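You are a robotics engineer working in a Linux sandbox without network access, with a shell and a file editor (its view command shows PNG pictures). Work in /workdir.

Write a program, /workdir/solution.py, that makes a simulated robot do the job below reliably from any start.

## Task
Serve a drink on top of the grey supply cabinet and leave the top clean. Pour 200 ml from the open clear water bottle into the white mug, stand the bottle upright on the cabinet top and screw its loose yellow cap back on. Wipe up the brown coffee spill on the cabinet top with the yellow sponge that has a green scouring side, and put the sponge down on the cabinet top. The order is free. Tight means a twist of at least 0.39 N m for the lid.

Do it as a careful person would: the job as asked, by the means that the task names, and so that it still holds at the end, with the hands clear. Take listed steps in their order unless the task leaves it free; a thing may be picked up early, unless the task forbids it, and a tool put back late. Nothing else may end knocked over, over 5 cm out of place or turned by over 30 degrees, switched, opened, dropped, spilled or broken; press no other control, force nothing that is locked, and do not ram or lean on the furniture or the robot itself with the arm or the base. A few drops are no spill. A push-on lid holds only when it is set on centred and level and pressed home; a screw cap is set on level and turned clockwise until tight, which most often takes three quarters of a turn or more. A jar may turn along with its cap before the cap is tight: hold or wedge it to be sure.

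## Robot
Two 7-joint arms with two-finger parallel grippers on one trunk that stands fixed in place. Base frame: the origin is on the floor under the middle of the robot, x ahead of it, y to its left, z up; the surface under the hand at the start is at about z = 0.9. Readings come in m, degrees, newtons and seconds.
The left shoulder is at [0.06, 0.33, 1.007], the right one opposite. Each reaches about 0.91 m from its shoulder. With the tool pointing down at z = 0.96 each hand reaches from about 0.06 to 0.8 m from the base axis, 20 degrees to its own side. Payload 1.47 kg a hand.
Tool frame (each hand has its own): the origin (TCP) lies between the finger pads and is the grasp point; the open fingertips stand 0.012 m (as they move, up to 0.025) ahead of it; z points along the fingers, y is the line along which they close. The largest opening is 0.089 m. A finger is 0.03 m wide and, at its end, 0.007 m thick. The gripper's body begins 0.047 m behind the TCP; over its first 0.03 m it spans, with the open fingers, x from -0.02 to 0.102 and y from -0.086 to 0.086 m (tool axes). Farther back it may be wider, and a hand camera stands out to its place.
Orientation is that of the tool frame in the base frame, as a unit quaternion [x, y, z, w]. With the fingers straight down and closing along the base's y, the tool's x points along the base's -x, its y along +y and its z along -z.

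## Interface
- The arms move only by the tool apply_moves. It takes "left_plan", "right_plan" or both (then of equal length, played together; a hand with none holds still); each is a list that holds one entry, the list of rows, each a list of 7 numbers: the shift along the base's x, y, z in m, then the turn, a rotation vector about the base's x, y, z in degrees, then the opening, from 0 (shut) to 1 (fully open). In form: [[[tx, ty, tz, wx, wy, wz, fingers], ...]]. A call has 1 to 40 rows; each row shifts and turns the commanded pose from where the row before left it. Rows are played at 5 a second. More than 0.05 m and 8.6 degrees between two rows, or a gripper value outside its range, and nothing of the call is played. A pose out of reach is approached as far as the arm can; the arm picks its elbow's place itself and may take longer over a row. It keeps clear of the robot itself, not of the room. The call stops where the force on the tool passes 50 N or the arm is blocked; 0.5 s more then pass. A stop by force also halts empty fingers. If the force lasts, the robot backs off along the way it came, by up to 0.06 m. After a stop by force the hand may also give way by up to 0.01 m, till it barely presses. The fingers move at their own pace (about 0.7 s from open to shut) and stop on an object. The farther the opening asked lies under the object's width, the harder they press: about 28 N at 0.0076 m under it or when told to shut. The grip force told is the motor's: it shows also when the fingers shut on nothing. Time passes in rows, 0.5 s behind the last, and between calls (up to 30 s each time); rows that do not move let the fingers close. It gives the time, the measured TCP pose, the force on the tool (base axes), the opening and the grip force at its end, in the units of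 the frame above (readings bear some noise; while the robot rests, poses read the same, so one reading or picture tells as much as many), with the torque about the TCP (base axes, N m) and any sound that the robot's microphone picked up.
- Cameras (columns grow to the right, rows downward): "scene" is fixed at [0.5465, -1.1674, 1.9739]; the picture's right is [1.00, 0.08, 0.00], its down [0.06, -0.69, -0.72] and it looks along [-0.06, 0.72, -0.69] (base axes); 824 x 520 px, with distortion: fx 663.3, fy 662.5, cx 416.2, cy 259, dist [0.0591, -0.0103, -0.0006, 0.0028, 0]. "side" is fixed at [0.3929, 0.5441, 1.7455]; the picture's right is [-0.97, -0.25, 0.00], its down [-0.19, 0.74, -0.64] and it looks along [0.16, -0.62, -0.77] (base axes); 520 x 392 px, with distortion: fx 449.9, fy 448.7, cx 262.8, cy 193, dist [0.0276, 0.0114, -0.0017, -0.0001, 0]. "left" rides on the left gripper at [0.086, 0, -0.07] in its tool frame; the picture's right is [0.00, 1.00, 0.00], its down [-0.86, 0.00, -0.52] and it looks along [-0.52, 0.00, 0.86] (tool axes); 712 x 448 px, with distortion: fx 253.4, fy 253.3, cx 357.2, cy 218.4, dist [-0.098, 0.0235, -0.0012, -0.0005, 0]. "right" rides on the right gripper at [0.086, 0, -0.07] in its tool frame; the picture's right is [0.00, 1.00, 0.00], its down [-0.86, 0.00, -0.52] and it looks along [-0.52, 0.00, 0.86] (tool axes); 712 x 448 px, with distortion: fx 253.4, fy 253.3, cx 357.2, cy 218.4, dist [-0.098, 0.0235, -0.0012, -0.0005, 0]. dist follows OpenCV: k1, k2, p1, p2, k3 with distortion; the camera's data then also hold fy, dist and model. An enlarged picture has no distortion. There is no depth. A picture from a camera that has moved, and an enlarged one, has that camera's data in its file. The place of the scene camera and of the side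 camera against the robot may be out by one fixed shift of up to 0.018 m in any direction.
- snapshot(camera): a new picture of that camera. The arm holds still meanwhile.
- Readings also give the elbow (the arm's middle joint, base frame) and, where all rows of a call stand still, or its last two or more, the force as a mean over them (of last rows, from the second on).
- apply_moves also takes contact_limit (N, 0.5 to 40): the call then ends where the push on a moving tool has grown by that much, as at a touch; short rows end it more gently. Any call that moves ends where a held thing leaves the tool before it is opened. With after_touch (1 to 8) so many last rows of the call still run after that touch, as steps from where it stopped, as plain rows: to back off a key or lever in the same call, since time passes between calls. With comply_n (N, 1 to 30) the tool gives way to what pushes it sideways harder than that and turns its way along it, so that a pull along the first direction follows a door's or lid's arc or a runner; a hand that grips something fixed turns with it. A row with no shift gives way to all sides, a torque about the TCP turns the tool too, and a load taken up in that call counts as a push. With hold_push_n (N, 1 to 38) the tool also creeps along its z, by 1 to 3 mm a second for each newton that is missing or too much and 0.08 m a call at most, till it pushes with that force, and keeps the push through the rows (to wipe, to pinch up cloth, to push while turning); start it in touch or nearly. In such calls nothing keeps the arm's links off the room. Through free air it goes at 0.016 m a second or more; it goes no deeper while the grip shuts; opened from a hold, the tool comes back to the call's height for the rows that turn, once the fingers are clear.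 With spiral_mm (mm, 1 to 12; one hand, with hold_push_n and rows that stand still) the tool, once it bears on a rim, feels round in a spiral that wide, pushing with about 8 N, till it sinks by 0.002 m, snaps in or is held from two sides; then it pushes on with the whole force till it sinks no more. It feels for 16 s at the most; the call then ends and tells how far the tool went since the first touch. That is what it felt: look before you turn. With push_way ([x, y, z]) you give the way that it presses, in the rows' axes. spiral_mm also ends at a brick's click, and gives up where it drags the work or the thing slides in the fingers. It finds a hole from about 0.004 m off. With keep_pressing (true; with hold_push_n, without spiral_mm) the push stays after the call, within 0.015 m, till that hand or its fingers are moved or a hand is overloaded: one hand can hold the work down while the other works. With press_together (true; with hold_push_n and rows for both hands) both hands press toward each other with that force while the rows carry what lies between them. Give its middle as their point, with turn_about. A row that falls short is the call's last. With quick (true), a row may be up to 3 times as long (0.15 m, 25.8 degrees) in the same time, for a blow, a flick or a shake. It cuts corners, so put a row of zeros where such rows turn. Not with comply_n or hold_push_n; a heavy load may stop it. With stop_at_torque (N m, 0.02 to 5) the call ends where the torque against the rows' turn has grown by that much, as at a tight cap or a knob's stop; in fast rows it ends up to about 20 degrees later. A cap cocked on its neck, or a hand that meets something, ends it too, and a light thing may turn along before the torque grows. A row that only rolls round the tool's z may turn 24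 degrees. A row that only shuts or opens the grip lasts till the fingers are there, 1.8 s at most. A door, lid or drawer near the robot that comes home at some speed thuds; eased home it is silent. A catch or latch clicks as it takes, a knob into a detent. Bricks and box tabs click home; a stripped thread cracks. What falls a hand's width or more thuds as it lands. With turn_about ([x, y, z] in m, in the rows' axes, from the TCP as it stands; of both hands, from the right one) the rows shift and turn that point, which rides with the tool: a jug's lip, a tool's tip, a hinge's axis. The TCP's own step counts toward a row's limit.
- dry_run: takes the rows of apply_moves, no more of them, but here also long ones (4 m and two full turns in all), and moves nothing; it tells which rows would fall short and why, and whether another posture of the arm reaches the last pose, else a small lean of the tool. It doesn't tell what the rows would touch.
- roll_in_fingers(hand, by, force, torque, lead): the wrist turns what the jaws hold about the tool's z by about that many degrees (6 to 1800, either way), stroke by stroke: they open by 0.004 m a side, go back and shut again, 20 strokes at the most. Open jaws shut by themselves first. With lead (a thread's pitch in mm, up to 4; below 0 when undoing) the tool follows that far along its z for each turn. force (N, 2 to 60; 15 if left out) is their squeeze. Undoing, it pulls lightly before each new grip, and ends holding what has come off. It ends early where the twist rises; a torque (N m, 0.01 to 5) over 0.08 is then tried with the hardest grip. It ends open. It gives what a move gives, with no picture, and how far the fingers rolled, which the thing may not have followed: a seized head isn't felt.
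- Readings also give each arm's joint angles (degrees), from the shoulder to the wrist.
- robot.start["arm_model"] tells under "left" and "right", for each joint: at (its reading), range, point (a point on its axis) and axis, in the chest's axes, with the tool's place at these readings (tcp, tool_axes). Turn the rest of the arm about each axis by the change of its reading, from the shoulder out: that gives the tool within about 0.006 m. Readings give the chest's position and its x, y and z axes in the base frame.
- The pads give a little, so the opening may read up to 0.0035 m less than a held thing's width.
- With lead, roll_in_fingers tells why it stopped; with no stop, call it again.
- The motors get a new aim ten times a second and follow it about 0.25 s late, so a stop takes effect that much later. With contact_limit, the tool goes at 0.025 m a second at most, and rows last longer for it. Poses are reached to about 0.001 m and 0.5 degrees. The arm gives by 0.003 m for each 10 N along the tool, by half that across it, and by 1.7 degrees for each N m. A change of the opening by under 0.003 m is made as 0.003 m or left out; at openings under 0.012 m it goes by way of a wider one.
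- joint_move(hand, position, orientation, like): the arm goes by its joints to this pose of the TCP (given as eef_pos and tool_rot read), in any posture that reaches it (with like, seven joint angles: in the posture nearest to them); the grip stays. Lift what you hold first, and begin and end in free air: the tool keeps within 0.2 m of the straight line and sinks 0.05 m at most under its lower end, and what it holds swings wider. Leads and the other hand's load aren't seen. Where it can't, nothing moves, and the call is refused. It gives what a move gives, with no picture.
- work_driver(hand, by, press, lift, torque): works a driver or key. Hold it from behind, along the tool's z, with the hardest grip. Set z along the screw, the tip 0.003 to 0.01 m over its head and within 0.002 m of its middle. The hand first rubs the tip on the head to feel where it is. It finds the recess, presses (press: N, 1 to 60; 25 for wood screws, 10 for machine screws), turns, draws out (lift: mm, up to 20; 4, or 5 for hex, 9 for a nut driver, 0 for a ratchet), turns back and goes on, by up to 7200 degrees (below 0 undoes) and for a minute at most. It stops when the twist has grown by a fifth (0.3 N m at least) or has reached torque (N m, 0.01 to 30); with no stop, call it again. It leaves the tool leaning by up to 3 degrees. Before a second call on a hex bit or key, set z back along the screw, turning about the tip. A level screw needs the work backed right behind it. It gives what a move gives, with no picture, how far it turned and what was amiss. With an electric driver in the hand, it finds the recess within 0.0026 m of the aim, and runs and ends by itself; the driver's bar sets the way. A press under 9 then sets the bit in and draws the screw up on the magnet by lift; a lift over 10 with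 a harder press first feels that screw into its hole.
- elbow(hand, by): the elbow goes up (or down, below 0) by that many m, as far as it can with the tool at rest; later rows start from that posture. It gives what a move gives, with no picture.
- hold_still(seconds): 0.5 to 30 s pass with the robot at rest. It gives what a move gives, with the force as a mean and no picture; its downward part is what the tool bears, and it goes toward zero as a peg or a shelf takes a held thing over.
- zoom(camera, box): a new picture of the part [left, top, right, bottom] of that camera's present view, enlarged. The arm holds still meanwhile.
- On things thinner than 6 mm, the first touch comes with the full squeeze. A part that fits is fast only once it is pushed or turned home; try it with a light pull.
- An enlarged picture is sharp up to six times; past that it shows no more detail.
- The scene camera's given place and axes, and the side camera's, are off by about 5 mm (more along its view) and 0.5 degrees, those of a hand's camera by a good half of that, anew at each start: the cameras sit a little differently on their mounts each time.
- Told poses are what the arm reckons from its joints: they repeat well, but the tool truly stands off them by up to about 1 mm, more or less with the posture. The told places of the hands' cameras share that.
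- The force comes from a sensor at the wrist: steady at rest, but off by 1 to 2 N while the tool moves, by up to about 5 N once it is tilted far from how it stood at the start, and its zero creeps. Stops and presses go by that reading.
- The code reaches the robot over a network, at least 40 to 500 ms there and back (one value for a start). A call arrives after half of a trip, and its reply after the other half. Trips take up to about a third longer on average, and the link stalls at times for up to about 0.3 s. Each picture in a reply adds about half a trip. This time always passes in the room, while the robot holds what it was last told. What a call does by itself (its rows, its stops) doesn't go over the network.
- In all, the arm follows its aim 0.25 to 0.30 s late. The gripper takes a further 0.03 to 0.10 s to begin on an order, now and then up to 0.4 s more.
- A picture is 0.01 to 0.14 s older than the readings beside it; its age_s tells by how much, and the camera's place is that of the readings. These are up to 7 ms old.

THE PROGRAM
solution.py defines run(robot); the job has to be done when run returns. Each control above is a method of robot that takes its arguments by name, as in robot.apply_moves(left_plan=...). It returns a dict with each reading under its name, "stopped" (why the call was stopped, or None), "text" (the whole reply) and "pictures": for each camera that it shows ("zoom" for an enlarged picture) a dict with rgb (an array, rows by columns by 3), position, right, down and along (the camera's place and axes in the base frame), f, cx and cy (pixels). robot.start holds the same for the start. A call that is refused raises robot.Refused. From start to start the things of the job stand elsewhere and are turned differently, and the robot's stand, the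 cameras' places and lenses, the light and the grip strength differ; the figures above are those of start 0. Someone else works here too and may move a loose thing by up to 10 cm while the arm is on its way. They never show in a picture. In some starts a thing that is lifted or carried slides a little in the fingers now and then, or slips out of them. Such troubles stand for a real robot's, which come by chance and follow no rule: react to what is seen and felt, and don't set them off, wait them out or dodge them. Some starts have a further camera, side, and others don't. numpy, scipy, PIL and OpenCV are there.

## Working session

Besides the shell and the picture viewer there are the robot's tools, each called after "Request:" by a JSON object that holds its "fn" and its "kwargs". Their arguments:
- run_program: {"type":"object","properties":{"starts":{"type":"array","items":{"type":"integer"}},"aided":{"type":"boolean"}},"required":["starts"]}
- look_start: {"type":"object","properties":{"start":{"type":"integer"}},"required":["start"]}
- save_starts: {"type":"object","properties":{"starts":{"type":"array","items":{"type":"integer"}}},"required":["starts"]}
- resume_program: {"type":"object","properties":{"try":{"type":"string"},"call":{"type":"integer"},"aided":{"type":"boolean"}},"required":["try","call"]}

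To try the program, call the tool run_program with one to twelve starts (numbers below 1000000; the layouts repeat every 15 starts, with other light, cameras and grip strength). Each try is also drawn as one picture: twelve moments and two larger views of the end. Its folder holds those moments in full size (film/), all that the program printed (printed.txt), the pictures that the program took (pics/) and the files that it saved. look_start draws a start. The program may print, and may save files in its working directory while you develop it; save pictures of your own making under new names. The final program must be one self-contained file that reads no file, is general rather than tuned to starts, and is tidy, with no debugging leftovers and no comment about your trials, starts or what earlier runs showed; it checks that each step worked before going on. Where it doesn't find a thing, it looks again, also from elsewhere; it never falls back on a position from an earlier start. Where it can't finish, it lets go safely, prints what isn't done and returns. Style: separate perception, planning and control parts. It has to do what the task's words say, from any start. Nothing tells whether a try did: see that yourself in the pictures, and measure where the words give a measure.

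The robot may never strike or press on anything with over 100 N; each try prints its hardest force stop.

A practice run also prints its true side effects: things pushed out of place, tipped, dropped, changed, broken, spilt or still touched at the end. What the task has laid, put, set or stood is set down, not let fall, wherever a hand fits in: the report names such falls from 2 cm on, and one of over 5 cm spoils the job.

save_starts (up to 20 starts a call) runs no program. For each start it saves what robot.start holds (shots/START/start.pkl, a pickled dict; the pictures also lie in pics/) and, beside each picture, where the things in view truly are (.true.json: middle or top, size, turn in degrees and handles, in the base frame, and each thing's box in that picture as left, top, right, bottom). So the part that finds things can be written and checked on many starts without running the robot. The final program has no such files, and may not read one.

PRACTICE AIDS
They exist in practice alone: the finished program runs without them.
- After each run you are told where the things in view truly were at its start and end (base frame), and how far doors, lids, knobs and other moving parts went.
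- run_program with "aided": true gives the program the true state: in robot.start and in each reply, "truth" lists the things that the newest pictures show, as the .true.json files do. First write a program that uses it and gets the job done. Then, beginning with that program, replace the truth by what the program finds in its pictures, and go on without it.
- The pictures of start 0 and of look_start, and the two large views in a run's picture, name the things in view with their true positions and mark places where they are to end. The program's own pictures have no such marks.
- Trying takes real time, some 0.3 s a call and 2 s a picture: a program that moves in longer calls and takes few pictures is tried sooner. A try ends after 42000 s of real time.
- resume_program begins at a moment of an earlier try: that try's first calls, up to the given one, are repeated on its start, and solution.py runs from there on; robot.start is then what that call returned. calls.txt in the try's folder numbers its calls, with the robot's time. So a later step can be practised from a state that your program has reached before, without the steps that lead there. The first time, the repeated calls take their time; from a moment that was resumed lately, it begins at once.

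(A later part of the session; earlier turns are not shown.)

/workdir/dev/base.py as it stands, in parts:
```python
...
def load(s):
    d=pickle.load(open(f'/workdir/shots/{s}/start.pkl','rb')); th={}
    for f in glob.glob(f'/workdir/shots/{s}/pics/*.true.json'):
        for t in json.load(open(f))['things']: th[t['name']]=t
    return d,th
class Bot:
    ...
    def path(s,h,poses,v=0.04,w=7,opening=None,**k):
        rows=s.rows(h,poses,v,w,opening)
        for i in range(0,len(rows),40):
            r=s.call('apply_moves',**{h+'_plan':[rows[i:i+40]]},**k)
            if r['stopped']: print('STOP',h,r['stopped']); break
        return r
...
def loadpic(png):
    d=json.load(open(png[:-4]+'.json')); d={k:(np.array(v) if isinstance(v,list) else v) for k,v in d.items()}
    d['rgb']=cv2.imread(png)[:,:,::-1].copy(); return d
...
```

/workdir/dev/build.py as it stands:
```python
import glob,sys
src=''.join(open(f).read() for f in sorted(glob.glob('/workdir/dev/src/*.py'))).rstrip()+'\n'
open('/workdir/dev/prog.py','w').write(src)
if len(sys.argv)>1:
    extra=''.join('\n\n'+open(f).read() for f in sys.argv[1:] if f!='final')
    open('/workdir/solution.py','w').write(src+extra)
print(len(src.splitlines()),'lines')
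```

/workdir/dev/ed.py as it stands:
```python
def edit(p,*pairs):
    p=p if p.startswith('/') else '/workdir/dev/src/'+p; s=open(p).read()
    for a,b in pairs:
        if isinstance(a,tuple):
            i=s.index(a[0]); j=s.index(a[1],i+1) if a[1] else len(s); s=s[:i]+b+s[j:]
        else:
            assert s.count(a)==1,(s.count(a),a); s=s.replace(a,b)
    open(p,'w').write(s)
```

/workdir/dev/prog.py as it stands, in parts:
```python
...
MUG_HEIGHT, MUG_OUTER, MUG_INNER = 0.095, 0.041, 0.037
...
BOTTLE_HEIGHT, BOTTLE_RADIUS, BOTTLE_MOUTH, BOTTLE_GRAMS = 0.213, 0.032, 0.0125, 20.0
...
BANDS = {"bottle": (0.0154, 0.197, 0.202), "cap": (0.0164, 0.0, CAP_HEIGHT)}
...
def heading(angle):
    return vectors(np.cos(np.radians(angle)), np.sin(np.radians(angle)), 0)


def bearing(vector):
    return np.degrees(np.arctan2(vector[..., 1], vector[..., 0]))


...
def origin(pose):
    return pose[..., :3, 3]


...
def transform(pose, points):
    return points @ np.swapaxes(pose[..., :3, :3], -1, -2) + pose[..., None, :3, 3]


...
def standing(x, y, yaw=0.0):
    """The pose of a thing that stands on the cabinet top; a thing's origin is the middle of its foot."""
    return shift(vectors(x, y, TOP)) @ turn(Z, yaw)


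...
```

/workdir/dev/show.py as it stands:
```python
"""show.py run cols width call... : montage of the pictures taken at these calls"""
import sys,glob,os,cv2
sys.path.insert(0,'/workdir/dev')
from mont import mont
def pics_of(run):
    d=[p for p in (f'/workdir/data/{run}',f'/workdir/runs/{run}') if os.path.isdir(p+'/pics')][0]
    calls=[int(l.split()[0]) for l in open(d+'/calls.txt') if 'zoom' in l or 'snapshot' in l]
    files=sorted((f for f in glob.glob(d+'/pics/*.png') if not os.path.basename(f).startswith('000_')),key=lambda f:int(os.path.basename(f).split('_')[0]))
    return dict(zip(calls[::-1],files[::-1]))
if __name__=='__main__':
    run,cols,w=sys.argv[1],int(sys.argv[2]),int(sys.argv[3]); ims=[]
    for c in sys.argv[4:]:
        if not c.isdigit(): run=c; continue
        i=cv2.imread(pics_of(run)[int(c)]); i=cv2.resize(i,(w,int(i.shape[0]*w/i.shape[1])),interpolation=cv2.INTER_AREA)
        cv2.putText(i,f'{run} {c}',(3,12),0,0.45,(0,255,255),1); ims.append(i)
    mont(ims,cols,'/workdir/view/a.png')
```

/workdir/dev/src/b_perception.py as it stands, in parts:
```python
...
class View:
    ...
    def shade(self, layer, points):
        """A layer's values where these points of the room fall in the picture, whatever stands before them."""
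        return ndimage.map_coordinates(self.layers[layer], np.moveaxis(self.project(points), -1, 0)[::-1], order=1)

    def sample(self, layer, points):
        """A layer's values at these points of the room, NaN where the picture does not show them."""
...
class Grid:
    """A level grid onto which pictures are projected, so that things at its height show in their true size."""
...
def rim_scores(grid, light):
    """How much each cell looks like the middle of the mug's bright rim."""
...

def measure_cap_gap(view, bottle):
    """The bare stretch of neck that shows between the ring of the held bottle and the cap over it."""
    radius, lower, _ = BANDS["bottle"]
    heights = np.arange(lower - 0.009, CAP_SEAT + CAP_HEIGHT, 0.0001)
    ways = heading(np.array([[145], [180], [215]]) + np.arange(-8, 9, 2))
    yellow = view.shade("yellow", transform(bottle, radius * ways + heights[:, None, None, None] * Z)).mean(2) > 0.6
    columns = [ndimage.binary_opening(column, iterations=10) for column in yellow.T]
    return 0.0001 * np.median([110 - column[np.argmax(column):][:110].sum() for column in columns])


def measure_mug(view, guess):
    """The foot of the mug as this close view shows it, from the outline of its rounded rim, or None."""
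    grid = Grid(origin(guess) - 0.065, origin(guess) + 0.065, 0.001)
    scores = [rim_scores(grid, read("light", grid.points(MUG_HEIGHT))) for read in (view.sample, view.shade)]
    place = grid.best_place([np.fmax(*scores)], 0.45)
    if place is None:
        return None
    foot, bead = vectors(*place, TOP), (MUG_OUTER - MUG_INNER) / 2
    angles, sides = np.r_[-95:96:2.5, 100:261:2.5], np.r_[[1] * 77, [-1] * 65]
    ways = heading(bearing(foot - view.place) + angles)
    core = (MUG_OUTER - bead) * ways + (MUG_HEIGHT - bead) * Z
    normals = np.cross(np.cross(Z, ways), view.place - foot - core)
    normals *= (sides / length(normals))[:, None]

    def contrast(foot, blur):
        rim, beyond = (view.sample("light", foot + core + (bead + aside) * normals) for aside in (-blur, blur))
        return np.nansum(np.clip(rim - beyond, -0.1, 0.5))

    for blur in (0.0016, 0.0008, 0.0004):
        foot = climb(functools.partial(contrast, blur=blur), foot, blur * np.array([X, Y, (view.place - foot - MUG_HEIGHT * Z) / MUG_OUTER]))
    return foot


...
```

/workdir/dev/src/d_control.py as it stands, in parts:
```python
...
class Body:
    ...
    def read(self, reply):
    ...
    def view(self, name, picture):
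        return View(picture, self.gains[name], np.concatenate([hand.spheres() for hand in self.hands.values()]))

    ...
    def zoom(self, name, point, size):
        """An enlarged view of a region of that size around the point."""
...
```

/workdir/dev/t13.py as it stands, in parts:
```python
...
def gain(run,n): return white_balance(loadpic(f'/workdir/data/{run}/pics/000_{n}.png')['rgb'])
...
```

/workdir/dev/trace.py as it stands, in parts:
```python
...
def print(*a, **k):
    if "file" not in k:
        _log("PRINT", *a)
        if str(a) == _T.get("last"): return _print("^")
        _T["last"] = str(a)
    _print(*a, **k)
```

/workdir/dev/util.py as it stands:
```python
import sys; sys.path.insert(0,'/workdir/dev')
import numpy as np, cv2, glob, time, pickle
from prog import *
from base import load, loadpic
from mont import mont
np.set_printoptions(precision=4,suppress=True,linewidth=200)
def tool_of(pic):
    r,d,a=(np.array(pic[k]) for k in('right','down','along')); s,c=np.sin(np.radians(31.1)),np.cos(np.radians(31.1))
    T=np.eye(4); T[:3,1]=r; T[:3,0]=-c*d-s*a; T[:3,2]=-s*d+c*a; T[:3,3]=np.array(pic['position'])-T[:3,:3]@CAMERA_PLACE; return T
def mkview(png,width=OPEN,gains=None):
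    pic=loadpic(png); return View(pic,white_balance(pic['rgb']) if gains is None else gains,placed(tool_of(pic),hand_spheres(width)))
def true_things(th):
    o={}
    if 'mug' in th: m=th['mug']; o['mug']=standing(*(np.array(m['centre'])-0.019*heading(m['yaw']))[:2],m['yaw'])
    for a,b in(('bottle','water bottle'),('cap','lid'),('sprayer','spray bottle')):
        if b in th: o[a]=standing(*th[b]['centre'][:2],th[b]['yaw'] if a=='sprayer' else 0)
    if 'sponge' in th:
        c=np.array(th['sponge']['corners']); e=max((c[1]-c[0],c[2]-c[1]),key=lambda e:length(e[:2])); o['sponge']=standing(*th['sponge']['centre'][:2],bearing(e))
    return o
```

View /workdir/view/a.png

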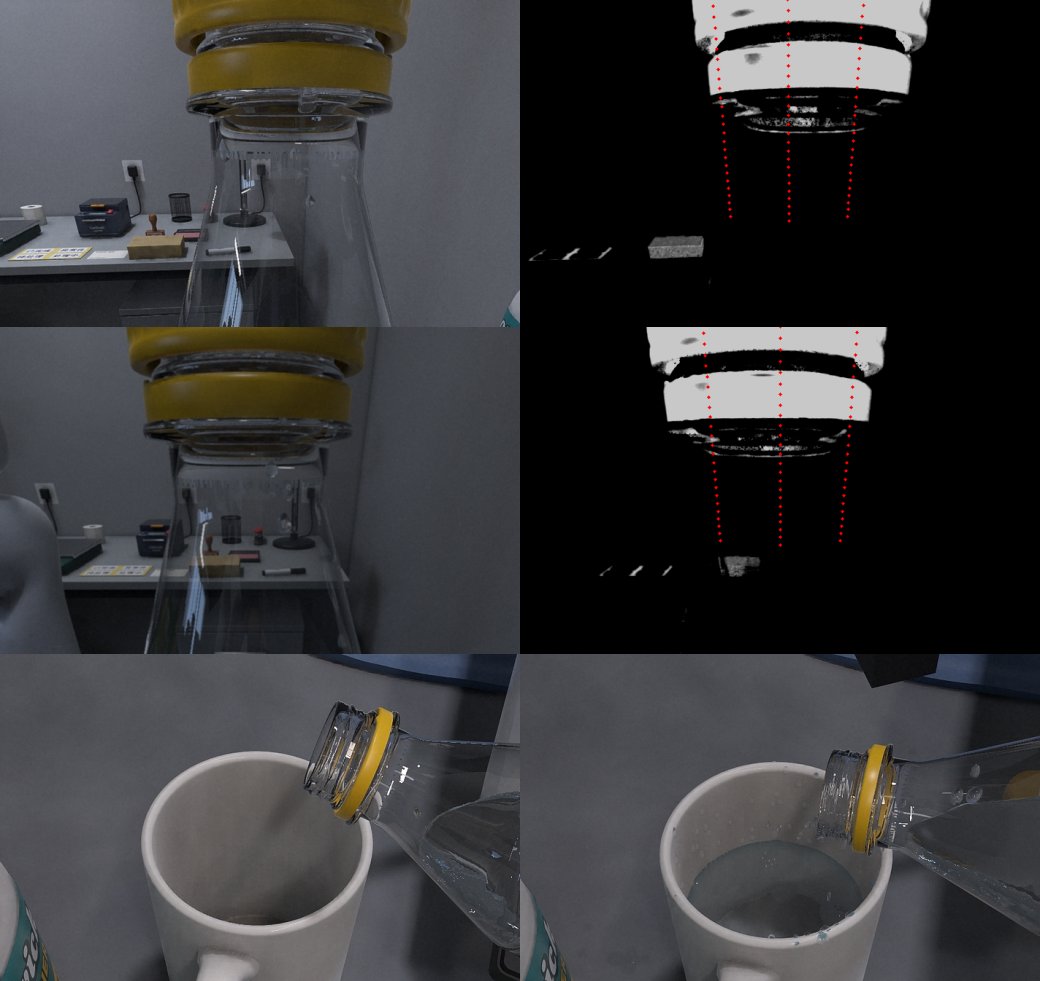

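```bash
cd /workdir/dev; python - <<'E'
from ed import edit
edit('b_perception.py',(('def measure_cap_gap','def measure_mug'),'''def measure_cap_gap(view, bottle):
    """The bare stretch of neck between the ring of the held bottle and the cap; infinite if no cap shows over it."""
    radius, lower, upper = BANDS["bottle"]
    heights = np.arange(lower - 0.012, BOTTLE_HEIGHT + 0.012, 0.0001)
    points = radius * heading(np.arange(145, 216, 2)) + heights[:, None, None] * Z
    yellow = np.median(view.shade("yellow", transform(bottle, points)), 1) > 0.6
    ring_foot = heights[ndimage.binary_opening(yellow, iterations=14)].min(initial=np.inf)
    over_ring = ring_foot + 1.2 * (upper - lower)
    cap_foot = heights[ndimage.binary_opening(yellow, iterations=4) & (heights > over_ring)].min(initial=np.inf)
    return cap_foot - heights[~yellow & (heights > ring_foot)].min(initial=min(over_ring, BOTTLE_HEIGHT))


'''))
E
python build.py; cat > t27.py <<'E'
from t13 import *
import os
def gap(p,g):
    T=tool_of(loadpic(p)); return round(1e3*measure_cap_gap(mkview(p,gains=g),standing(*origin(T)[:2],bearing(T[:3,0]+T[:3,2]))),1)
for d in sorted(sum((glob.glob(f'/workdir/data/{p}*') for p in sys.argv[1:]),[])):
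    run=os.path.basename(d); P=pics_of(run); g=gain(run,'right'); t=open(d+'/trace.txt').read()
    print(run[9:]+':',*[gap(P[int(c)],g) for c,o in re.findall(r'\[(\d+) \S+ PRINT gap (\S+)',t)[:4] if int(c) in P and 'zoom' in P[int(c)]],end=' | ')
print('033',[float(gap(p,gain('032_start64','right'))) for p in sorted(glob.glob('/workdir/data/033_start64/pics/*zoom.png'))])
E
python t27.py 026 029 030 031 032 034; cat > t28.py <<'E'
from t13 import *
run='034_start84'; P=pics_of(run); g=gain(run,'left'); tm=true_things(load(84%15)[1])['mug']
for c in (87,168):
    v=mkview(P[c],gains=g); grid=Grid(origin(tm)-.065,origin(tm)+.065,.001)
    print([(dz,round(float(np.nanmax(rim_scores(grid,v.sample('light',grid.points(MUG_HEIGHT+dz))))),2)) for dz in (-.012,-.008,-.004,0,.004,.008,.012,.016)])
E
python t28.py
```

```text
1805 lines
11: | 12: 1.8 | 13: 2.2 2.1 2.1 2.1 | 14: 1.9 | 2: 2.0 | 3: 2.1 | 6: 1.9 | 8: 1.9 | 9: 2.0 | 13: | 23: 2.1 | 29: 1.9 | 31: 1.9 | 21: 2.0 | 22: 2.1 | 24: 1.9 | 25: 1.9 | 26: 1.9 | 28: 1.9 | 32: 2.0 | 33: 1.9 | 34: 2.0 | 45: 1.9 | 25: 2.1 | 50: 1.9 | 52: 1.9 | 53: 2.0 | 57: 2.1 | 59: 1.8 | 60: | 61: 1.8 | 62: 2.0 | 60: 2.2 | 63: 2.3 | 64: inf inf inf inf | 66: 1.8 | 69: 2.0 | 70: 1.8 | 71: 2.0 | 73: 2.0 | 75: 1.7 | 77: 2.1 | 64: 2.1 | 80: 2.3 | 81: 4.9 1.9 | 82: 4.5 1.8 | 83: 2.2 | 84: 4.5 2.2 | 86: 1.7 | 87: 4.7 1.8 | 88: 4.3 2.0 | 89: 1.8 1.9 1.8 1.9 | 033 [inf, inf, inf, 4.7, inf, inf]
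[(-0.012, 0.93), (-0.008, 0.89), (-0.004, 0.68), (0, 0.45), (0.004, 0.45), (0.008, 0.43), (0.012, 0.52), (0.016, 0.4)]
[(-0.012, 0.96), (-0.008, 0.8), (-0.004, 0.57), (0, 0.45), (0.004, 0.45), (0.008, 0.47), (0.012, 0.46), (0.016, 0.52)]
```

```bash
cd /workdir; ls; ls dev dev/src data runs | head -150; grep -n "def measure_mug" -A70 dev/src/b_perception.py
```

```text
data
dev
keep
pics
runs
shots
solution.py
start0
view
data:
008
009
010
011
015
016
021_start0
021_start2
022_start2
023_start2
024_start1
024_start3
024_start5
025_start10
025_start2
025_start3
025_start4
025_start7
025_start8
026_start11
026_start12
026_start13
026_start14
026_start2
026_start3
026_start6
026_start8
026_start9
028_start11
028_start13
028_start20
028_start23
028_start27
028_start29
028_start30
028_start31
029_start13
029_start23
029_start29
029_start31
030_start21
030_start22
030_start24
030_start25
030_start26
030_start28
030_start32
030_start33
030_start34
030_start45
031_start25
031_start50
031_start52
031_start53
031_start57
031_start59
031_start60
031_start61
031_start62
032_start60
032_start63
032_start64
032_start66
032_start69
032_start70
032_start71
032_start73
032_start75
032_start77
033_start64
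034_start64
034_start80
034_start81
034_start82
034_start83
034_start84
034_start86
034_start87
034_start88
034_start89
arm.pkl
survey

dev:
__pycache__
alarms.py
base.py
build.py
e1.py
e2.py
e3.py
e4.py
e5.py
ed.py
exp_cal.py
grips.py
keep.sh
mont.py
prog.py
show.py
src
summ.py
t10.py
t11.py
t12.py
t13.py
t14.py
t15.py
t16.py
t17.py
t18.py
t19.py
t2.py
t20.py
t21.py
t22.py
t23.py
t24.py
t25.py
t26.py
t27.py
t28.py
t3.py
t4.py
t5.py
t6.py
t7.py
t8.py
t9.py
t_level0.py
t_perc.py
t_plan.py
trace.py
util.py

dev/src:
a_models.py
b_perception.py
c_planning.py
d_control.py
e_job.py

runs:
002_start0
003_start1
004_start1
005_start1
006_start1
007_start1
427:def measure_mug(view, guess):
428-    """The foot of the mug as this close view shows it, from the outline of its rounded rim, or None."""
429-    grid = Grid(origin(guess) - 0.065, origin(guess) + 0.065, 0.001)
430-    scores = [rim_scores(grid, read("light", grid.points(MUG_HEIGHT))) for read in (view.sample, view.shade)]
431-    place = grid.best_place([np.fmax(*scores)], 0.45)
432-    if place is None:
433-        return None
434-    foot, bead = vectors(*place, TOP), (MUG_OUTER - MUG_INNER) / 2
435-    angles, sides = np.r_[-95:96:2.5, 100:261:2.5], np.r_[[1] * 77, [-1] * 65]
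436-    ways = heading(bearing(foot - view.place) + angles)
437-    core = (MUG_OUTER - bead) * ways + (MUG_HEIGHT - bead) * Z
438-    normals = np.cross(np.cross(Z, ways), view.place - foot - core)
439-    normals *= (sides / length(normals))[:, None]
440-
441-    def contrast(foot, blur):
442-        rim, beyond = (view.sample("light", foot + core + (bead + aside) * normals) for aside in (-blur, blur))
443-        return np.nansum(np.clip(rim - beyond, -0.1, 0.5))
444-
445-    for blur in (0.0016, 0.0008, 0.0004):
446-        foot = climb(functools.partial(contrast, blur=blur), foot, blur * np.array([X, Y, (view.place - foot - MUG_HEIGHT * Z) / MUG_OUTER]))
447-    return foot
448-
449-
450-def measure_serving(view, foot, least, most):
451-    """The millilitres in the mug, within bounds, from the line where the water's tint begins on its far wall; or None."""
452-    step = 0.00025
453-    heights = np.arange(MUG_PROFILE[0][0], MUG_HEIGHT - 0.003, step)
454-    radii = np.interp(heights, *MUG_PROFILE)
455-    wall = radii[:, None, None] * heading(bearing(foot - view.place) + np.arange(-55, 56))
456-    points = foot + wall + heights[:, None, None] * Z
457-    sights = view.place - points
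458-    mouth = points + sights * ((foot[2] + MUG_HEIGHT - points[..., 2:]) / sights[..., 2:])
459-    inside = (length((mouth - foot)[..., :2]) < MUG_INNER - 0.0015) | (heights[:, None] > MUG_HEIGHT - 0.015)
460-    warm = np.where(inside, view.sample("warm", points), np.nan)
461-    bands = np.mean([np.roll(warm, offset, 0) for offset in range(-4, 5)], 0)
462-    steps = np.clip(bands[10:] - bands[:-10], -0.02, 0.04)[4:-4]
463-    volumes = np.cumsum(np.pi * radii ** 2 * step * 1e6)[8:-10]
464-    strength = np.where((np.isfinite(steps).sum(1) >= 25) & (volumes > max(least, 25)) & (volumes < most), mean_seen(steps, 1), 0)
465-    return float(volumes[np.argmax(strength)]) if strength.max() > 0.007 else None
466-
467-
```

```bash
cd /workdir/dev; cat t28.py; echo ------; cat t26.py; echo -----; cat t24.py; cat build.py
```

```text
from t13 import *
run='034_start84'; P=pics_of(run); g=gain(run,'left'); tm=true_things(load(84%15)[1])['mug']
for c in (87,168):
    v=mkview(P[c],gains=g); grid=Grid(origin(tm)-.065,origin(tm)+.065,.001)
    print([(dz,round(float(np.nanmax(rim_scores(grid,v.sample('light',grid.points(MUG_HEIGHT+dz))))),2)) for dz in (-.012,-.008,-.004,0,.004,.008,.012,.016)])
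------
from t13 import *
ims=[]
for run,k in (('034_start86',1),('034_start89',1)):
    P=pics_of(run); g=gain(run,'right'); t=open(f'/workdir/data/{run}/trace.txt').read()
    for c in re.findall(r'\[(\d+) \S+ PRINT gap',t)[:k]:
        p=P[int(c)]; v=mkview(p,gains=g); T=tool_of(loadpic(p)); b=standing(*origin(T)[:2],bearing(T[:3,0]+T[:3,2]))
        i=cv2.imread(p); y=cv2.cvtColor((v.layers['yellow']*200).astype('uint8'),cv2.COLOR_GRAY2BGR)
        for q in v.project(transform(b,(.0154*heading(np.array([145,180,215]))+np.arange(.188,.217,.001)[:,None,None]*Z).reshape(-1,3))): cv2.circle(y,tuple(int(a) for a in q),2,(0,0,255),-1)
        ims+=[i,y]
run='034_start84'; P=pics_of(run); g=gain(run,'left'); t=open(f'/workdir/data/{run}/trace.txt').read()
tm=true_things(load(84%15)[1])['mug']
for c in re.findall(r'\[(\d+) \S+ ! read_level',t):
    p=P[int(c)]; v=mkview(p,gains=g); f=measure_mug(v,tm); print(c,None if f is None else f-origin(tm),v.place); ims.append(cv2.imread(p))
print(re.findall(r'mug:\[(.*?)\]',t),origin(tm))
mont([cv2.resize(i,(520,327),interpolation=cv2.INTER_AREA) for i in ims],2,'/workdir/view/a.png')
-----
from t13 import *
import os
# mug: survey error and watcher error against the truth
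for d in sorted(sum((glob.glob(f'/workdir/data/{p}*') for p in sys.argv[1:]),[])):
    run=os.path.basename(d); P=pics_of(run); g=gain(run,'left'); s=int(run.split('start')[1]); tm=origin(true_things(load(s%15)[1])['mug']); E=[]; 
    if s==45: continue
    for l in open(d+'/trace.txt'):
        if '< survey' in l and (m:=re.search(r'mug:\[(.*?)\]',l)): known=np.array(m[1].split(),float)
        if '> read_level' in l and len(E)<16:
            c=int(l[1:].split()[0])+1; E.append(c); k=known
    out=[]
    for c in E[::5]:
        v=mkview(P[c],gains=g); f=measure_mug(v,standing(*k[:2])); sight=k+MUG_HEIGHT*Z-v.place
        out.append(None if f is None else ((f-sight*(f[2]-TOP)/sight[2]-tm)[:2]*1e3).round().astype(int))
    print(run[3:],'survey',((k-tm)[:2]*1e3).round().astype(int),'watch',*out)
import glob,sys
src=''.join(open(f).read() for f in sorted(glob.glob('/workdir/dev/src/*.py'))).rstrip()+'\n'
open('/workdir/dev/prog.py','w').write(src)
if len(sys.argv)>1:
    extra=''.join('\n\n'+open(f).read() for f in sys.argv[1:] if f!='final')
    open('/workdir/solution.py','w').write(src+extra)
print(len(src.splitlines()),'lines')
```

```bash
cd /workdir/dev; cat src/a_models.py; cat t13.py
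```

```text
"""Serve a drink: wipe up the coffee, pour 200 ml into the mug, stand the bottle down and screw its cap on.

The parts are models (robot and things), perception, planning, control and the job itself.
Lengths are in metres, angles in degrees and volumes in millilitres. A pose is a 4 x 4 matrix in the base
frame; most functions take whole arrays of poses.
"""
import contextlib
import functools
import itertools
import re
from dataclasses import dataclass, field, replace

import cv2
import numpy as np
from scipy import ndimage, optimize
from scipy.spatial import cKDTree
from scipy.spatial.transform import Rotation

# ======================================================================================================
# Models
# ======================================================================================================

X, Y, Z = np.eye(3)
HANDS = ("left", "right")
OTHER = {"left": "right", "right": "left"}

TOP = 0.9
CABINET_SIZE = np.array([0.44, 0.74])
WALL_GAP = 0.012
SERVING, SERVING_SLACK = 200.0, 10.0
SWELL = 7.5  # under the stream, the water stands higher on the mug's wall by this much
CAP_TORQUE = 0.39

POSTURE = (60, -35, -20, 85, -16, 124, -148)  # either arm's joints with the elbow up and out
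OPEN = 0.0887
CAMERA_PLACE = np.array([0.086, 0.0, -0.07])
CAMERA_TILT = 31.1

MUG_HEIGHT, MUG_OUTER, MUG_INNER = 0.095, 0.041, 0.037
MUG_PROFILE = ([0.007, MUG_HEIGHT], [0.034, MUG_INNER])
MUG_HANDLE = np.array([[0.050, 0, 0.079], [0.058, 0, 0.079], [0.066, 0, 0.074], [0.071, 0, 0.063]])
BOTTLE_HEIGHT, BOTTLE_RADIUS, BOTTLE_MOUTH, BOTTLE_GRAMS = 0.213, 0.032, 0.0125, 20.0
BOTTLE_PROFILE = ([0.0, 0.133, 0.187, 0.213], [0.032, 0.032, 0.0135, 0.0135])
BOTTLE_SQUEEZE, SQUEEZE_PER_METRE = 17.5, 2200.0  # a much harder squeeze leaves a dent in the thin wall
BOTTLE_SQUASH = 0.92  # its width in the fingers, as a share of its own
CAP_HEIGHT, CAP_RADIUS, CAP_SEAT, CAP_PITCH_MM = 0.013, 0.016, 0.204, 2.7
CAP_PLAY = 0.0012  # how far off centre the cap still goes over the neck
CAP_GAP_SET, CAP_GAP_HOME = 0.006, 0.003  # the most bare neck under a cap that is set on, and under one screwed home
SPONGE_SIZE = np.array([0.09, 0.06, 0.032])

# The yellow cylinders by which bottle and cap are measured: radius, lower and upper height.
BANDS = {"bottle": (0.0154, 0.197, 0.202), "cap": (0.0164, 0.0, CAP_HEIGHT)}

# Each thing as upright rounded boxes: middle along its own x, half length, half width, rounding, foot, top.
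SOLIDS = {
    "mug": [(0, 0, 0, MUG_OUTER, 0, MUG_HEIGHT), (0.055, 0.015, 0, 0.007, 0.015, 0.086)],
    "bottle": [(0, 0, 0, 0.032, 0, 0.15), (0, 0, 0, 0.026, 0.15, 0.175), (0, 0, 0, 0.018, 0.175, 0.217)],
    "cap": [(0, 0, 0, CAP_RADIUS, 0, CAP_HEIGHT)],
    "sponge": [(0, 0.041, 0.026, 0.004, 0, 0.032)],
    "sprayer": [(0, 0.028, 0.003, 0.028, 0, 0.17), (0, 0, 0, 0.03, 0.17, 0.2), (0.007, 0.038, 0, 0.017, 0.195, 0.275)],
}

# The things that are carried, as spheres (x, y, z, radius) in their own frame.
SPHERES = {
    "bottle": np.array(
        [(0, 0, z, 0.033) for z in np.linspace(0.033, 0.133, 7)]
        + [(0.022 * np.cos(a), 0.022 * np.sin(a), 0.01, 0.01) for a in np.radians(np.arange(0, 360, 45))]
        + [(0, 0, 0.148, 0.027), (0, 0, 0.162, 0.022), (0, 0, 0.176, 0.018), (0, 0, 0.194, 0.0165), (0, 0, 0.203, 0.014)]),
    "cap": np.array([(0.01 * np.cos(a), 0.01 * np.sin(a), 0.0065, 0.0065) for a in np.radians(np.arange(0, 360, 60))]),
    "sponge": np.array(list(itertools.product(np.linspace(-0.036, 0.036, 5), (-0.021, 0, 0.021), (0.01, 0.022), [0.01]))),
}


class Trouble(Exception):
    """A step did not work as it should."""


def vectors(x, y, z):
    return np.stack(np.broadcast_arrays(x, y, z), -1).astype(float)


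def heading(angle):
    return vectors(np.cos(np.radians(angle)), np.sin(np.radians(angle)), 0)


def bearing(vector):
    return np.degrees(np.arctan2(vector[..., 1], vector[..., 0]))


def length(vector):
    return np.sqrt(np.sum(np.square(vector), -1))


def combinations(*values):
    """Every combination of the values, as one flat array for each of them."""
    return [grid.ravel() for grid in np.meshgrid(*values, indexing="ij")]


def shift(vector):
    vector = np.asarray(vector, float)
    pose = np.tile(np.eye(4), vector.shape[:-1] + (1, 1))
    pose[..., :3, 3] = vector
    return pose


def turn(axis, angle):
    vector = np.radians(angle)[..., None] * np.asarray(axis, float)
    pose = shift(np.zeros(vector.shape))
    pose[..., :3, :3] = Rotation.from_rotvec(vector.reshape(-1, 3)).as_matrix().reshape(vector.shape + (3,))
    return pose


def origin(pose):
    return pose[..., :3, 3]


def inverse(pose):
    return np.linalg.inv(pose)


def raised(pose, height):
    return shift(vectors(0, 0, height)) @ pose


def transform(pose, points):
    return points @ np.swapaxes(pose[..., :3, :3], -1, -2) + pose[..., None, :3, 3]


def rotation_between(start, goal):
    """The rotation vector, in degrees about the base's axes, that takes one pose's axes to the other's."""
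    change = goal[..., :3, :3] @ np.swapaxes(start[..., :3, :3], -1, -2)
    return Rotation.from_matrix(change.reshape(-1, 3, 3)).as_rotvec(degrees=True).reshape(change.shape[:-1])


def between(start, goal, shares):
    """Poses at these shares of the straight way from start to goal."""
    shares = np.asarray(shares, float)[:, None]
    poses = turn(rotation_between(start, goal)[..., None, :] * shares, 1.0) @ start[..., None, :, :]
    poses[..., :3, 3] = origin(start)[..., None, :] + (origin(goal) - origin(start))[..., None, :] * shares
    return poses


def chain(poses, steps):
    """The way through a list of poses, with so many steps for each leg."""
    poses = np.broadcast_arrays(*poses)
    shares = np.arange(1, steps + 1) / steps
    legs = [between(start, goal, shares) for start, goal in zip(poses, poses[1:])]
    return np.concatenate([poses[0][..., None, :, :]] + legs, -3)


def standing(x, y, yaw=0.0):
    """The pose of a thing that stands on the cabinet top; a thing's origin is the middle of its foot."""
    return shift(vectors(x, y, TOP)) @ turn(Z, yaw)


def slid(grip, pivot, slide, sag=0.0):
    """A grip after the thing has slid along its own axis, pivoted on the pads and sagged toward one of them."""
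    return turn(Z, sag) @ turn(Y, pivot) @ grip @ shift(vectors(0, 0, slide))


def hand_pose(position, azimuth, pitch=90.0):
    """At pitch 0 the fingers point to the azimuth, camera on top; at 90 they point down, camera to the azimuth."""
    level = np.array([[0, 0, 1, 0], [0, -1, 0, 0], [1, 0, 0, 0], [0, 0, 0, 1]], float)
    return shift(position) @ turn(Z, azimuth) @ turn(Y, pitch) @ level


def circle(radius, count=48):
    return radius * heading(np.arange(count) * 360 / count)


def placed(pose, spheres):
    centres = transform(pose, spheres[:, :3])
    return np.concatenate([centres, np.broadcast_to(spheres[:, 3:], centres.shape[:-1] + (1,))], -1)


def fingertips(width):
    """How far the fingertips stand ahead of the TCP; they swing forward as the jaws close."""
    return np.sqrt(0.0547 ** 2 - (0.035 - (OPEN - width) / 2) ** 2) - 0.03


def hand_spheres(width):
    """The gripper with its camera and the wrist's last link, as spheres in the tool frame."""
    half, tip = width / 2, fingertips(width)
    root, link = complex(0.035, -0.091), complex(half - 0.009, tip + 0.03)
    pivot, knuckle = root + link, root + link * complex(0.051, 0.018) / complex(0.0355, 0.042)
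    heel = complex(half + 0.0115, tip - 0.047)
    linkage = np.r_[np.linspace(heel, pivot, 3), np.linspace(pivot, knuckle, 3)[1:], np.linspace(knuckle, root, 4)[1:3]]
    side = [(x, half + 0.007, tip - 0.0075 - back, 0.0075) for x in (-0.008, 0.008) for back in np.linspace(0, 0.04, 5)]
    side += [(0, point.real, point.imag, 0.008) for point in linkage]
    side += [(0, point.real, point.imag, 0.012) for point in (heel - 0.3 * link, heel - 0.6 * link)]
    side += [(x, y, -0.065, 0.018) for x in (-0.007, 0.007) for y in (0.011, 0.033)]
    side += [(0, 0.023, -0.092, 0.029), (0, 0.016, -0.12, 0.033), (0, 0.01, -0.148, 0.038)]
    middle = [(-0.043, 0, -0.096, 0.018), (-0.043, 0, -0.114, 0.018), (0, 0, -0.178, 0.056)]
    middle += [(0, 0, z, 0.043) for z in (-0.22, -0.25, -0.28)]
    middle += [(0.05, 0, -0.118, 0.011), (0.07, 0, -0.104, 0.011), (0.092, 0, -0.085, 0.019)]
    return np.array(side + [(x, -y, z, r) for x, y, z, r in side] + middle)


class Arm:
    """The kinematics of one arm. Joint angles are in radians here."""

    def __init__(self, model, chest):
        self.zero = np.radians(model["at"])
        self.low, self.high = np.radians(np.array(model["range"]) + [7, -7]).T.copy()
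        self.bent = self.low.copy()
        self.bent[[3, 5]] = np.radians([28, 14])  # the elbow and the wrist, once bent, are kept from going straight
        self.points, axes = np.array(model["point"]) + chest, np.array(model["axis"])
        self.axes = axes / length(axes)[:, None]
        self.crosses = np.array([np.cross(np.eye(3), axis) for axis in self.axes])
        self.tool = shift(np.array(model["tcp"]) + chest)
        self.tool[:3, :3] = Rotation.from_matrix(np.array(model["tool_axes"]).T).as_matrix()
        self.shoulder = self.points[0]

    def forward(self, angles):
        """The tool poses, and a point on each joint's axis with that axis."""
        change = (angles - self.zero)[..., None, None]
        turns = np.eye(3) + np.sin(change) * self.crosses + (1 - np.cos(change)) * (self.crosses @ self.crosses)
        pose, points, axes = shift(np.zeros((len(angles), 3))), [], []
        for joint in range(7):
            points.append(pose[:, :3, :3] @ self.points[joint] + origin(pose))
            axes.append(pose[:, :3, :3] @ self.axes[joint])
            pose[:, :3, :3] = pose[:, :3, :3] @ turns[:, joint]
            pose[:, :3, 3] = points[-1] - pose[:, :3, :3] @ self.points[joint]
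        return pose @ self.tool, np.stack(points, 1), np.stack(axes, 1)

    def solve(self, goals, angles, rounds=8):
        """Joint angles near the given ones for these tool poses, and whether they get there."""
        low, high = np.where(angles < self.bent, np.minimum(self.low, angles), self.bent), np.maximum(self.high, angles)
        angles, todo = np.array(angles), np.arange(len(goals))
        for _ in range(rounds):
            pose, points, axes = self.forward(angles[todo])
            error = np.c_[origin(goals[todo]) - origin(pose), 0.3 * np.radians(rotation_between(pose, goals[todo]))]
            short = length(error) > 0.001
            todo = todo[short]
            if not len(todo):
                break
            rates = np.concatenate([np.cross(axes, origin(pose)[:, None] - points), 0.3 * axes], 2)[short]
            step = rates @ np.linalg.solve(np.swapaxes(rates, 1, 2) @ rates + 1e-4 * np.eye(6), error[short, :, None])
            step = step[..., 0] * np.minimum(1, 0.4 / (np.abs(step).max(1) + 1e-9))
            angles[todo] = np.clip(angles[todo] + step, low[todo], high[todo])
        return angles, ~np.isin(np.arange(len(goals)), todo)

    def follow(self, ways, angles):
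        """Joint angles along each way of tool poses, and whether the arm keeps to it."""
        angles = np.array(np.broadcast_to(angles, (len(ways), 7)))
        postures, alive = [], np.ones(len(ways), bool)
        for step in range(ways.shape[1]):
            if alive.any():
                angles[alive], alive[alive.copy()] = self.solve(ways[alive, step], angles[alive])
            postures.append(angles.copy())
        return np.stack(postures, 1), alive

    def reach(self, start, angles, goals):
        """The postures in which the arm, coming from this pose and posture, is likely to arrive at the goals."""
        angles = np.tile(angles, (len(goals), 1))
        for poses in np.swapaxes(between(start, goals, np.linspace(0.1, 1, 10)), 0, 1):
            angles, there = self.solve(poses, angles, 4)
        wound = ~there & (np.abs(angles[:, 6]) > 0.95 * self.high[6])
        angles[wound, 6] *= -0.7
        return self.solve(goals, angles, 15)[0]

    def spheres(self, angles):
        """Wrist, cranked forearm and upper arm as spheres in the base frame, and one that keeps the elbow high."""
        _, points, axes = self.forward(angles)
        elbow, wrist = points[:, 3], points[:, 5]
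        inward = axes[:, 4] * np.sign(np.sum(axes[:, 4] * (elbow - wrist), 1))[:, None]
        bulge, waist = wrist + 0.075 * axes[:, 5], wrist + 0.17 * inward
        centres = [wrist - 0.015 * axes[:, 5], wrist + 0.03 * axes[:, 5], bulge]
        centres += list(np.linspace(bulge, waist, 4)[1:]) + list(np.linspace(waist, elbow, 4)[1:])
        centres += list(np.linspace(elbow, points[:, 1], 4)[1:3])
        centres += [wrist + inward * np.sum(inward * (elbow - wrist), 1, keepdims=True), elbow - 0.1 * Z]
        radii = np.r_[[0.048] * 8, [0.06] * 5]
        return np.concatenate([np.stack(centres, 1), np.tile(radii[:, None], (len(angles), 1, 1))], 2)


class Water:
    """The water in bottle and mug. It runs over the bottle's lip as over a weir: with the square of its head."""

    TILTS, HEADS = np.arange(0.0, 112.0), np.arange(0.0, 0.0201, 0.0005)
    WEIR = 1.8e5

    def __init__(self):
        x, z = combinations(np.arange(-0.0315, 0.032, 0.0005), np.arange(0.002, BOTTLE_HEIGHT, 0.0005))
        inner = np.interp(z, *BOTTLE_PROFILE) - 0.001
        cells = 2 * np.sqrt(np.maximum(inner ** 2 - x ** 2, 0)) * 0.0005 ** 2 * 1e6
        over_lip = ((z - BOTTLE_HEIGHT) * np.cos(a) - (x - BOTTLE_MOUTH) * np.sin(a) for a in np.radians(self.TILTS))
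        self.volumes = np.array([np.histogram(heights, np.r_[-1, self.HEADS], weights=cells)[0].cumsum() for heights in over_lip])
        self.kept = self.served = 0.0

    def flow(self, tilt):
        """The millilitres a second that leave the bottle at this tilt."""
        volumes = [np.interp(tilt, self.TILTS, column) for column in self.volumes.T]
        return self.WEIR * np.interp(self.kept, volumes, self.HEADS) ** 2

    def tilt_for(self, flow, later=0.0):
        """The tilt that gives this flow once so many more millilitres have left the bottle."""
        volumes = np.array([np.interp(np.sqrt(flow / self.WEIR), self.HEADS, row) for row in self.volumes])
        return float(np.interp(later - self.kept, -volumes, self.TILTS))

    def run(self, tilts, seconds):
        for tilt in tilts:
            poured = self.flow(tilt) * seconds / len(tilts)
            self.kept, self.served = self.kept - poured, self.served + poured

    def correct(self, level):
        """Takes in a reading of the mug: water that came faster than reckoned tells of a fuller bottle."""
        self.kept += 0.3 * (level - self.served)
        self.served = level


@dataclass
class Scene:
    """What is known of the cabinet top: its corners, the poses of the things on it and its covered patches."""
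    low: np.ndarray
    high: np.ndarray
    things: dict = field(default_factory=dict)
    cloth: np.ndarray = field(default_factory=lambda: np.zeros((0, 3)))
    spill: np.ndarray = field(default_factory=lambda: np.zeros((0, 3)))

    def distance(self, points, skip=()):
        """How far these points are from the things on the top."""
        least = np.full(points.shape[:-1], np.inf)
        for name in self.things.keys() - set(skip):
            x, y, z = np.moveaxis((points - origin(self.things[name])) @ self.things[name][:3, :3], -1, 0)
            for middle, half_x, half_y, rounding, foot, top in SOLIDS[name]:
                level = np.hypot(np.maximum(np.abs(x - middle) - half_x, 0), np.maximum(np.abs(y) - half_y, 0)) - rounding
                upright = np.maximum(foot - z, z - top)
                outside = np.hypot(np.maximum(level, 0), np.maximum(upright, 0))
                least = np.minimum(least, outside + np.minimum(np.maximum(level, upright), 0))
        return least

    def room_distance(self, points):
        """How far these points are from the wall behind the cabinet and from what stands to its right."""
        x, y = points[..., 0], points[..., 1]
        beside = np.hypot(np.maximum(self.low[0] - x, 0), np.maximum(y - self.low[1] + 0.02, 0))
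        return np.minimum(self.high[0] + WALL_GAP - x, beside)

    def hides(self, eye, points, skip=()):
        sights = points[..., None, :] + (eye - points)[..., None, :] * np.linspace(0, 0.8, 25)[:, None]
        return self.distance(sights, skip).min(-1) < 0.006


@dataclass
class Hand:
    """An arm as it stands, and what it carries; the grip is the pose of that thing in the tool frame."""
    arm: Arm
    pose: np.ndarray = None
    angles: np.ndarray = None
    width: float = OPEN
    squeeze: float = 0.0
    load: str = None
    grip: np.ndarray = None

    def tool_spheres(self):
        spheres = hand_spheres(self.width)
        return np.r_[spheres, placed(self.grip, SPHERES[self.load])] if self.load else spheres

    def spheres(self):
        return np.r_[placed(self.pose, self.tool_spheres()), self.arm.spheres(self.angles[None])[0]]


from util import *
from show import pics_of
import re
def grip(pitch=0,h=.114): return inverse(hand_pose([0,0,h],0,pitch))
def held(p,g,G=grip()):
    v=mkview(p,gains=g); t=time.time(); r=measure_held_bottle(v,tool_of(loadpic(p)),G); held.t=time.time()-t
    return None if r is None else f'{r[0]:.1f}/{r[1]*1e3:.1f}'
def gain(run,n): return white_balance(loadpic(f'/workdir/data/{run}/pics/000_{n}.png')['rgb'])
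if __name__=='__main__':
    g=gain('021_start2','right')
    print('023',*[held(p,g) for p in sorted(glob.glob('/workdir/data/023_start2/pics/*right.png'))],held.t)
    P=pics_of('021_start2'); print('021',*[held(P[c],g) for c in (116,173,189,233,536)])
    P=pics_of('025_start2'); print('025',*[held(P[c],g,grip(20,.122)) for c in (57,70,74,87,120,130,137,140)],'|',*[held(P[c],g) for c in (195,199,258,265)])
    for run in ('025_start2','025_start3','025_start4','025_start7','025_start8','025_start10'):
        P=pics_of(run); L=open(f'/workdir/data/{run}/trace.txt').read().splitlines(); tr={}; print(run,end=' ')
        for l,nx,pv in zip(L,L[1:],['']+L):
            m=re.search(r'TRUTH (.*?) \[(.*?)\]',l)
            if m: tr[m[1]]=np.array(m[2].split(),float)
            m=re.match(r'\[(\d+) \S+ > sight_from_(above|side) (\w+) ?(\w*)',l)
            if m:
                c=int(m[1])+1; v=mkview(P[c],gains=gain(run,m[3])); name='cap' if m[4]=='cap' else 'bottle'
                T=standing(*tr['lid' if name=='cap' else 'water bottle'][:2]); o=re.search(r'< sight\S+ \[(.*?)\]',nx)
                if m[2]=='side': yaw=bearing(v.axes[2])
                h='rim_pose' in pv
                f=measure_from_above(v,name,T@turn(Z,yaw) if h else T,.025,.92 if h else 1) if m[2]=='above' else measure_from_side(v,T,.03)
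                s=lambda f:'None' if f is None else '%.1f,%.1f'%tuple((f-origin(T))[:2]*1e3)
                if m[2]=='above': print(c,name[0]+'h'*h,s(f),'(old',s(np.array(o[1].split(),float) if o else None)+')',end=' | ')
                elif run!='025_start3' or c<120: print(c,'s',None if f is None else '%.0f,%.0f,%.0f'%tuple((f-origin(T))@turn(Z,yaw)[:3,:3]*1e3),end=' | ')
        print()
```

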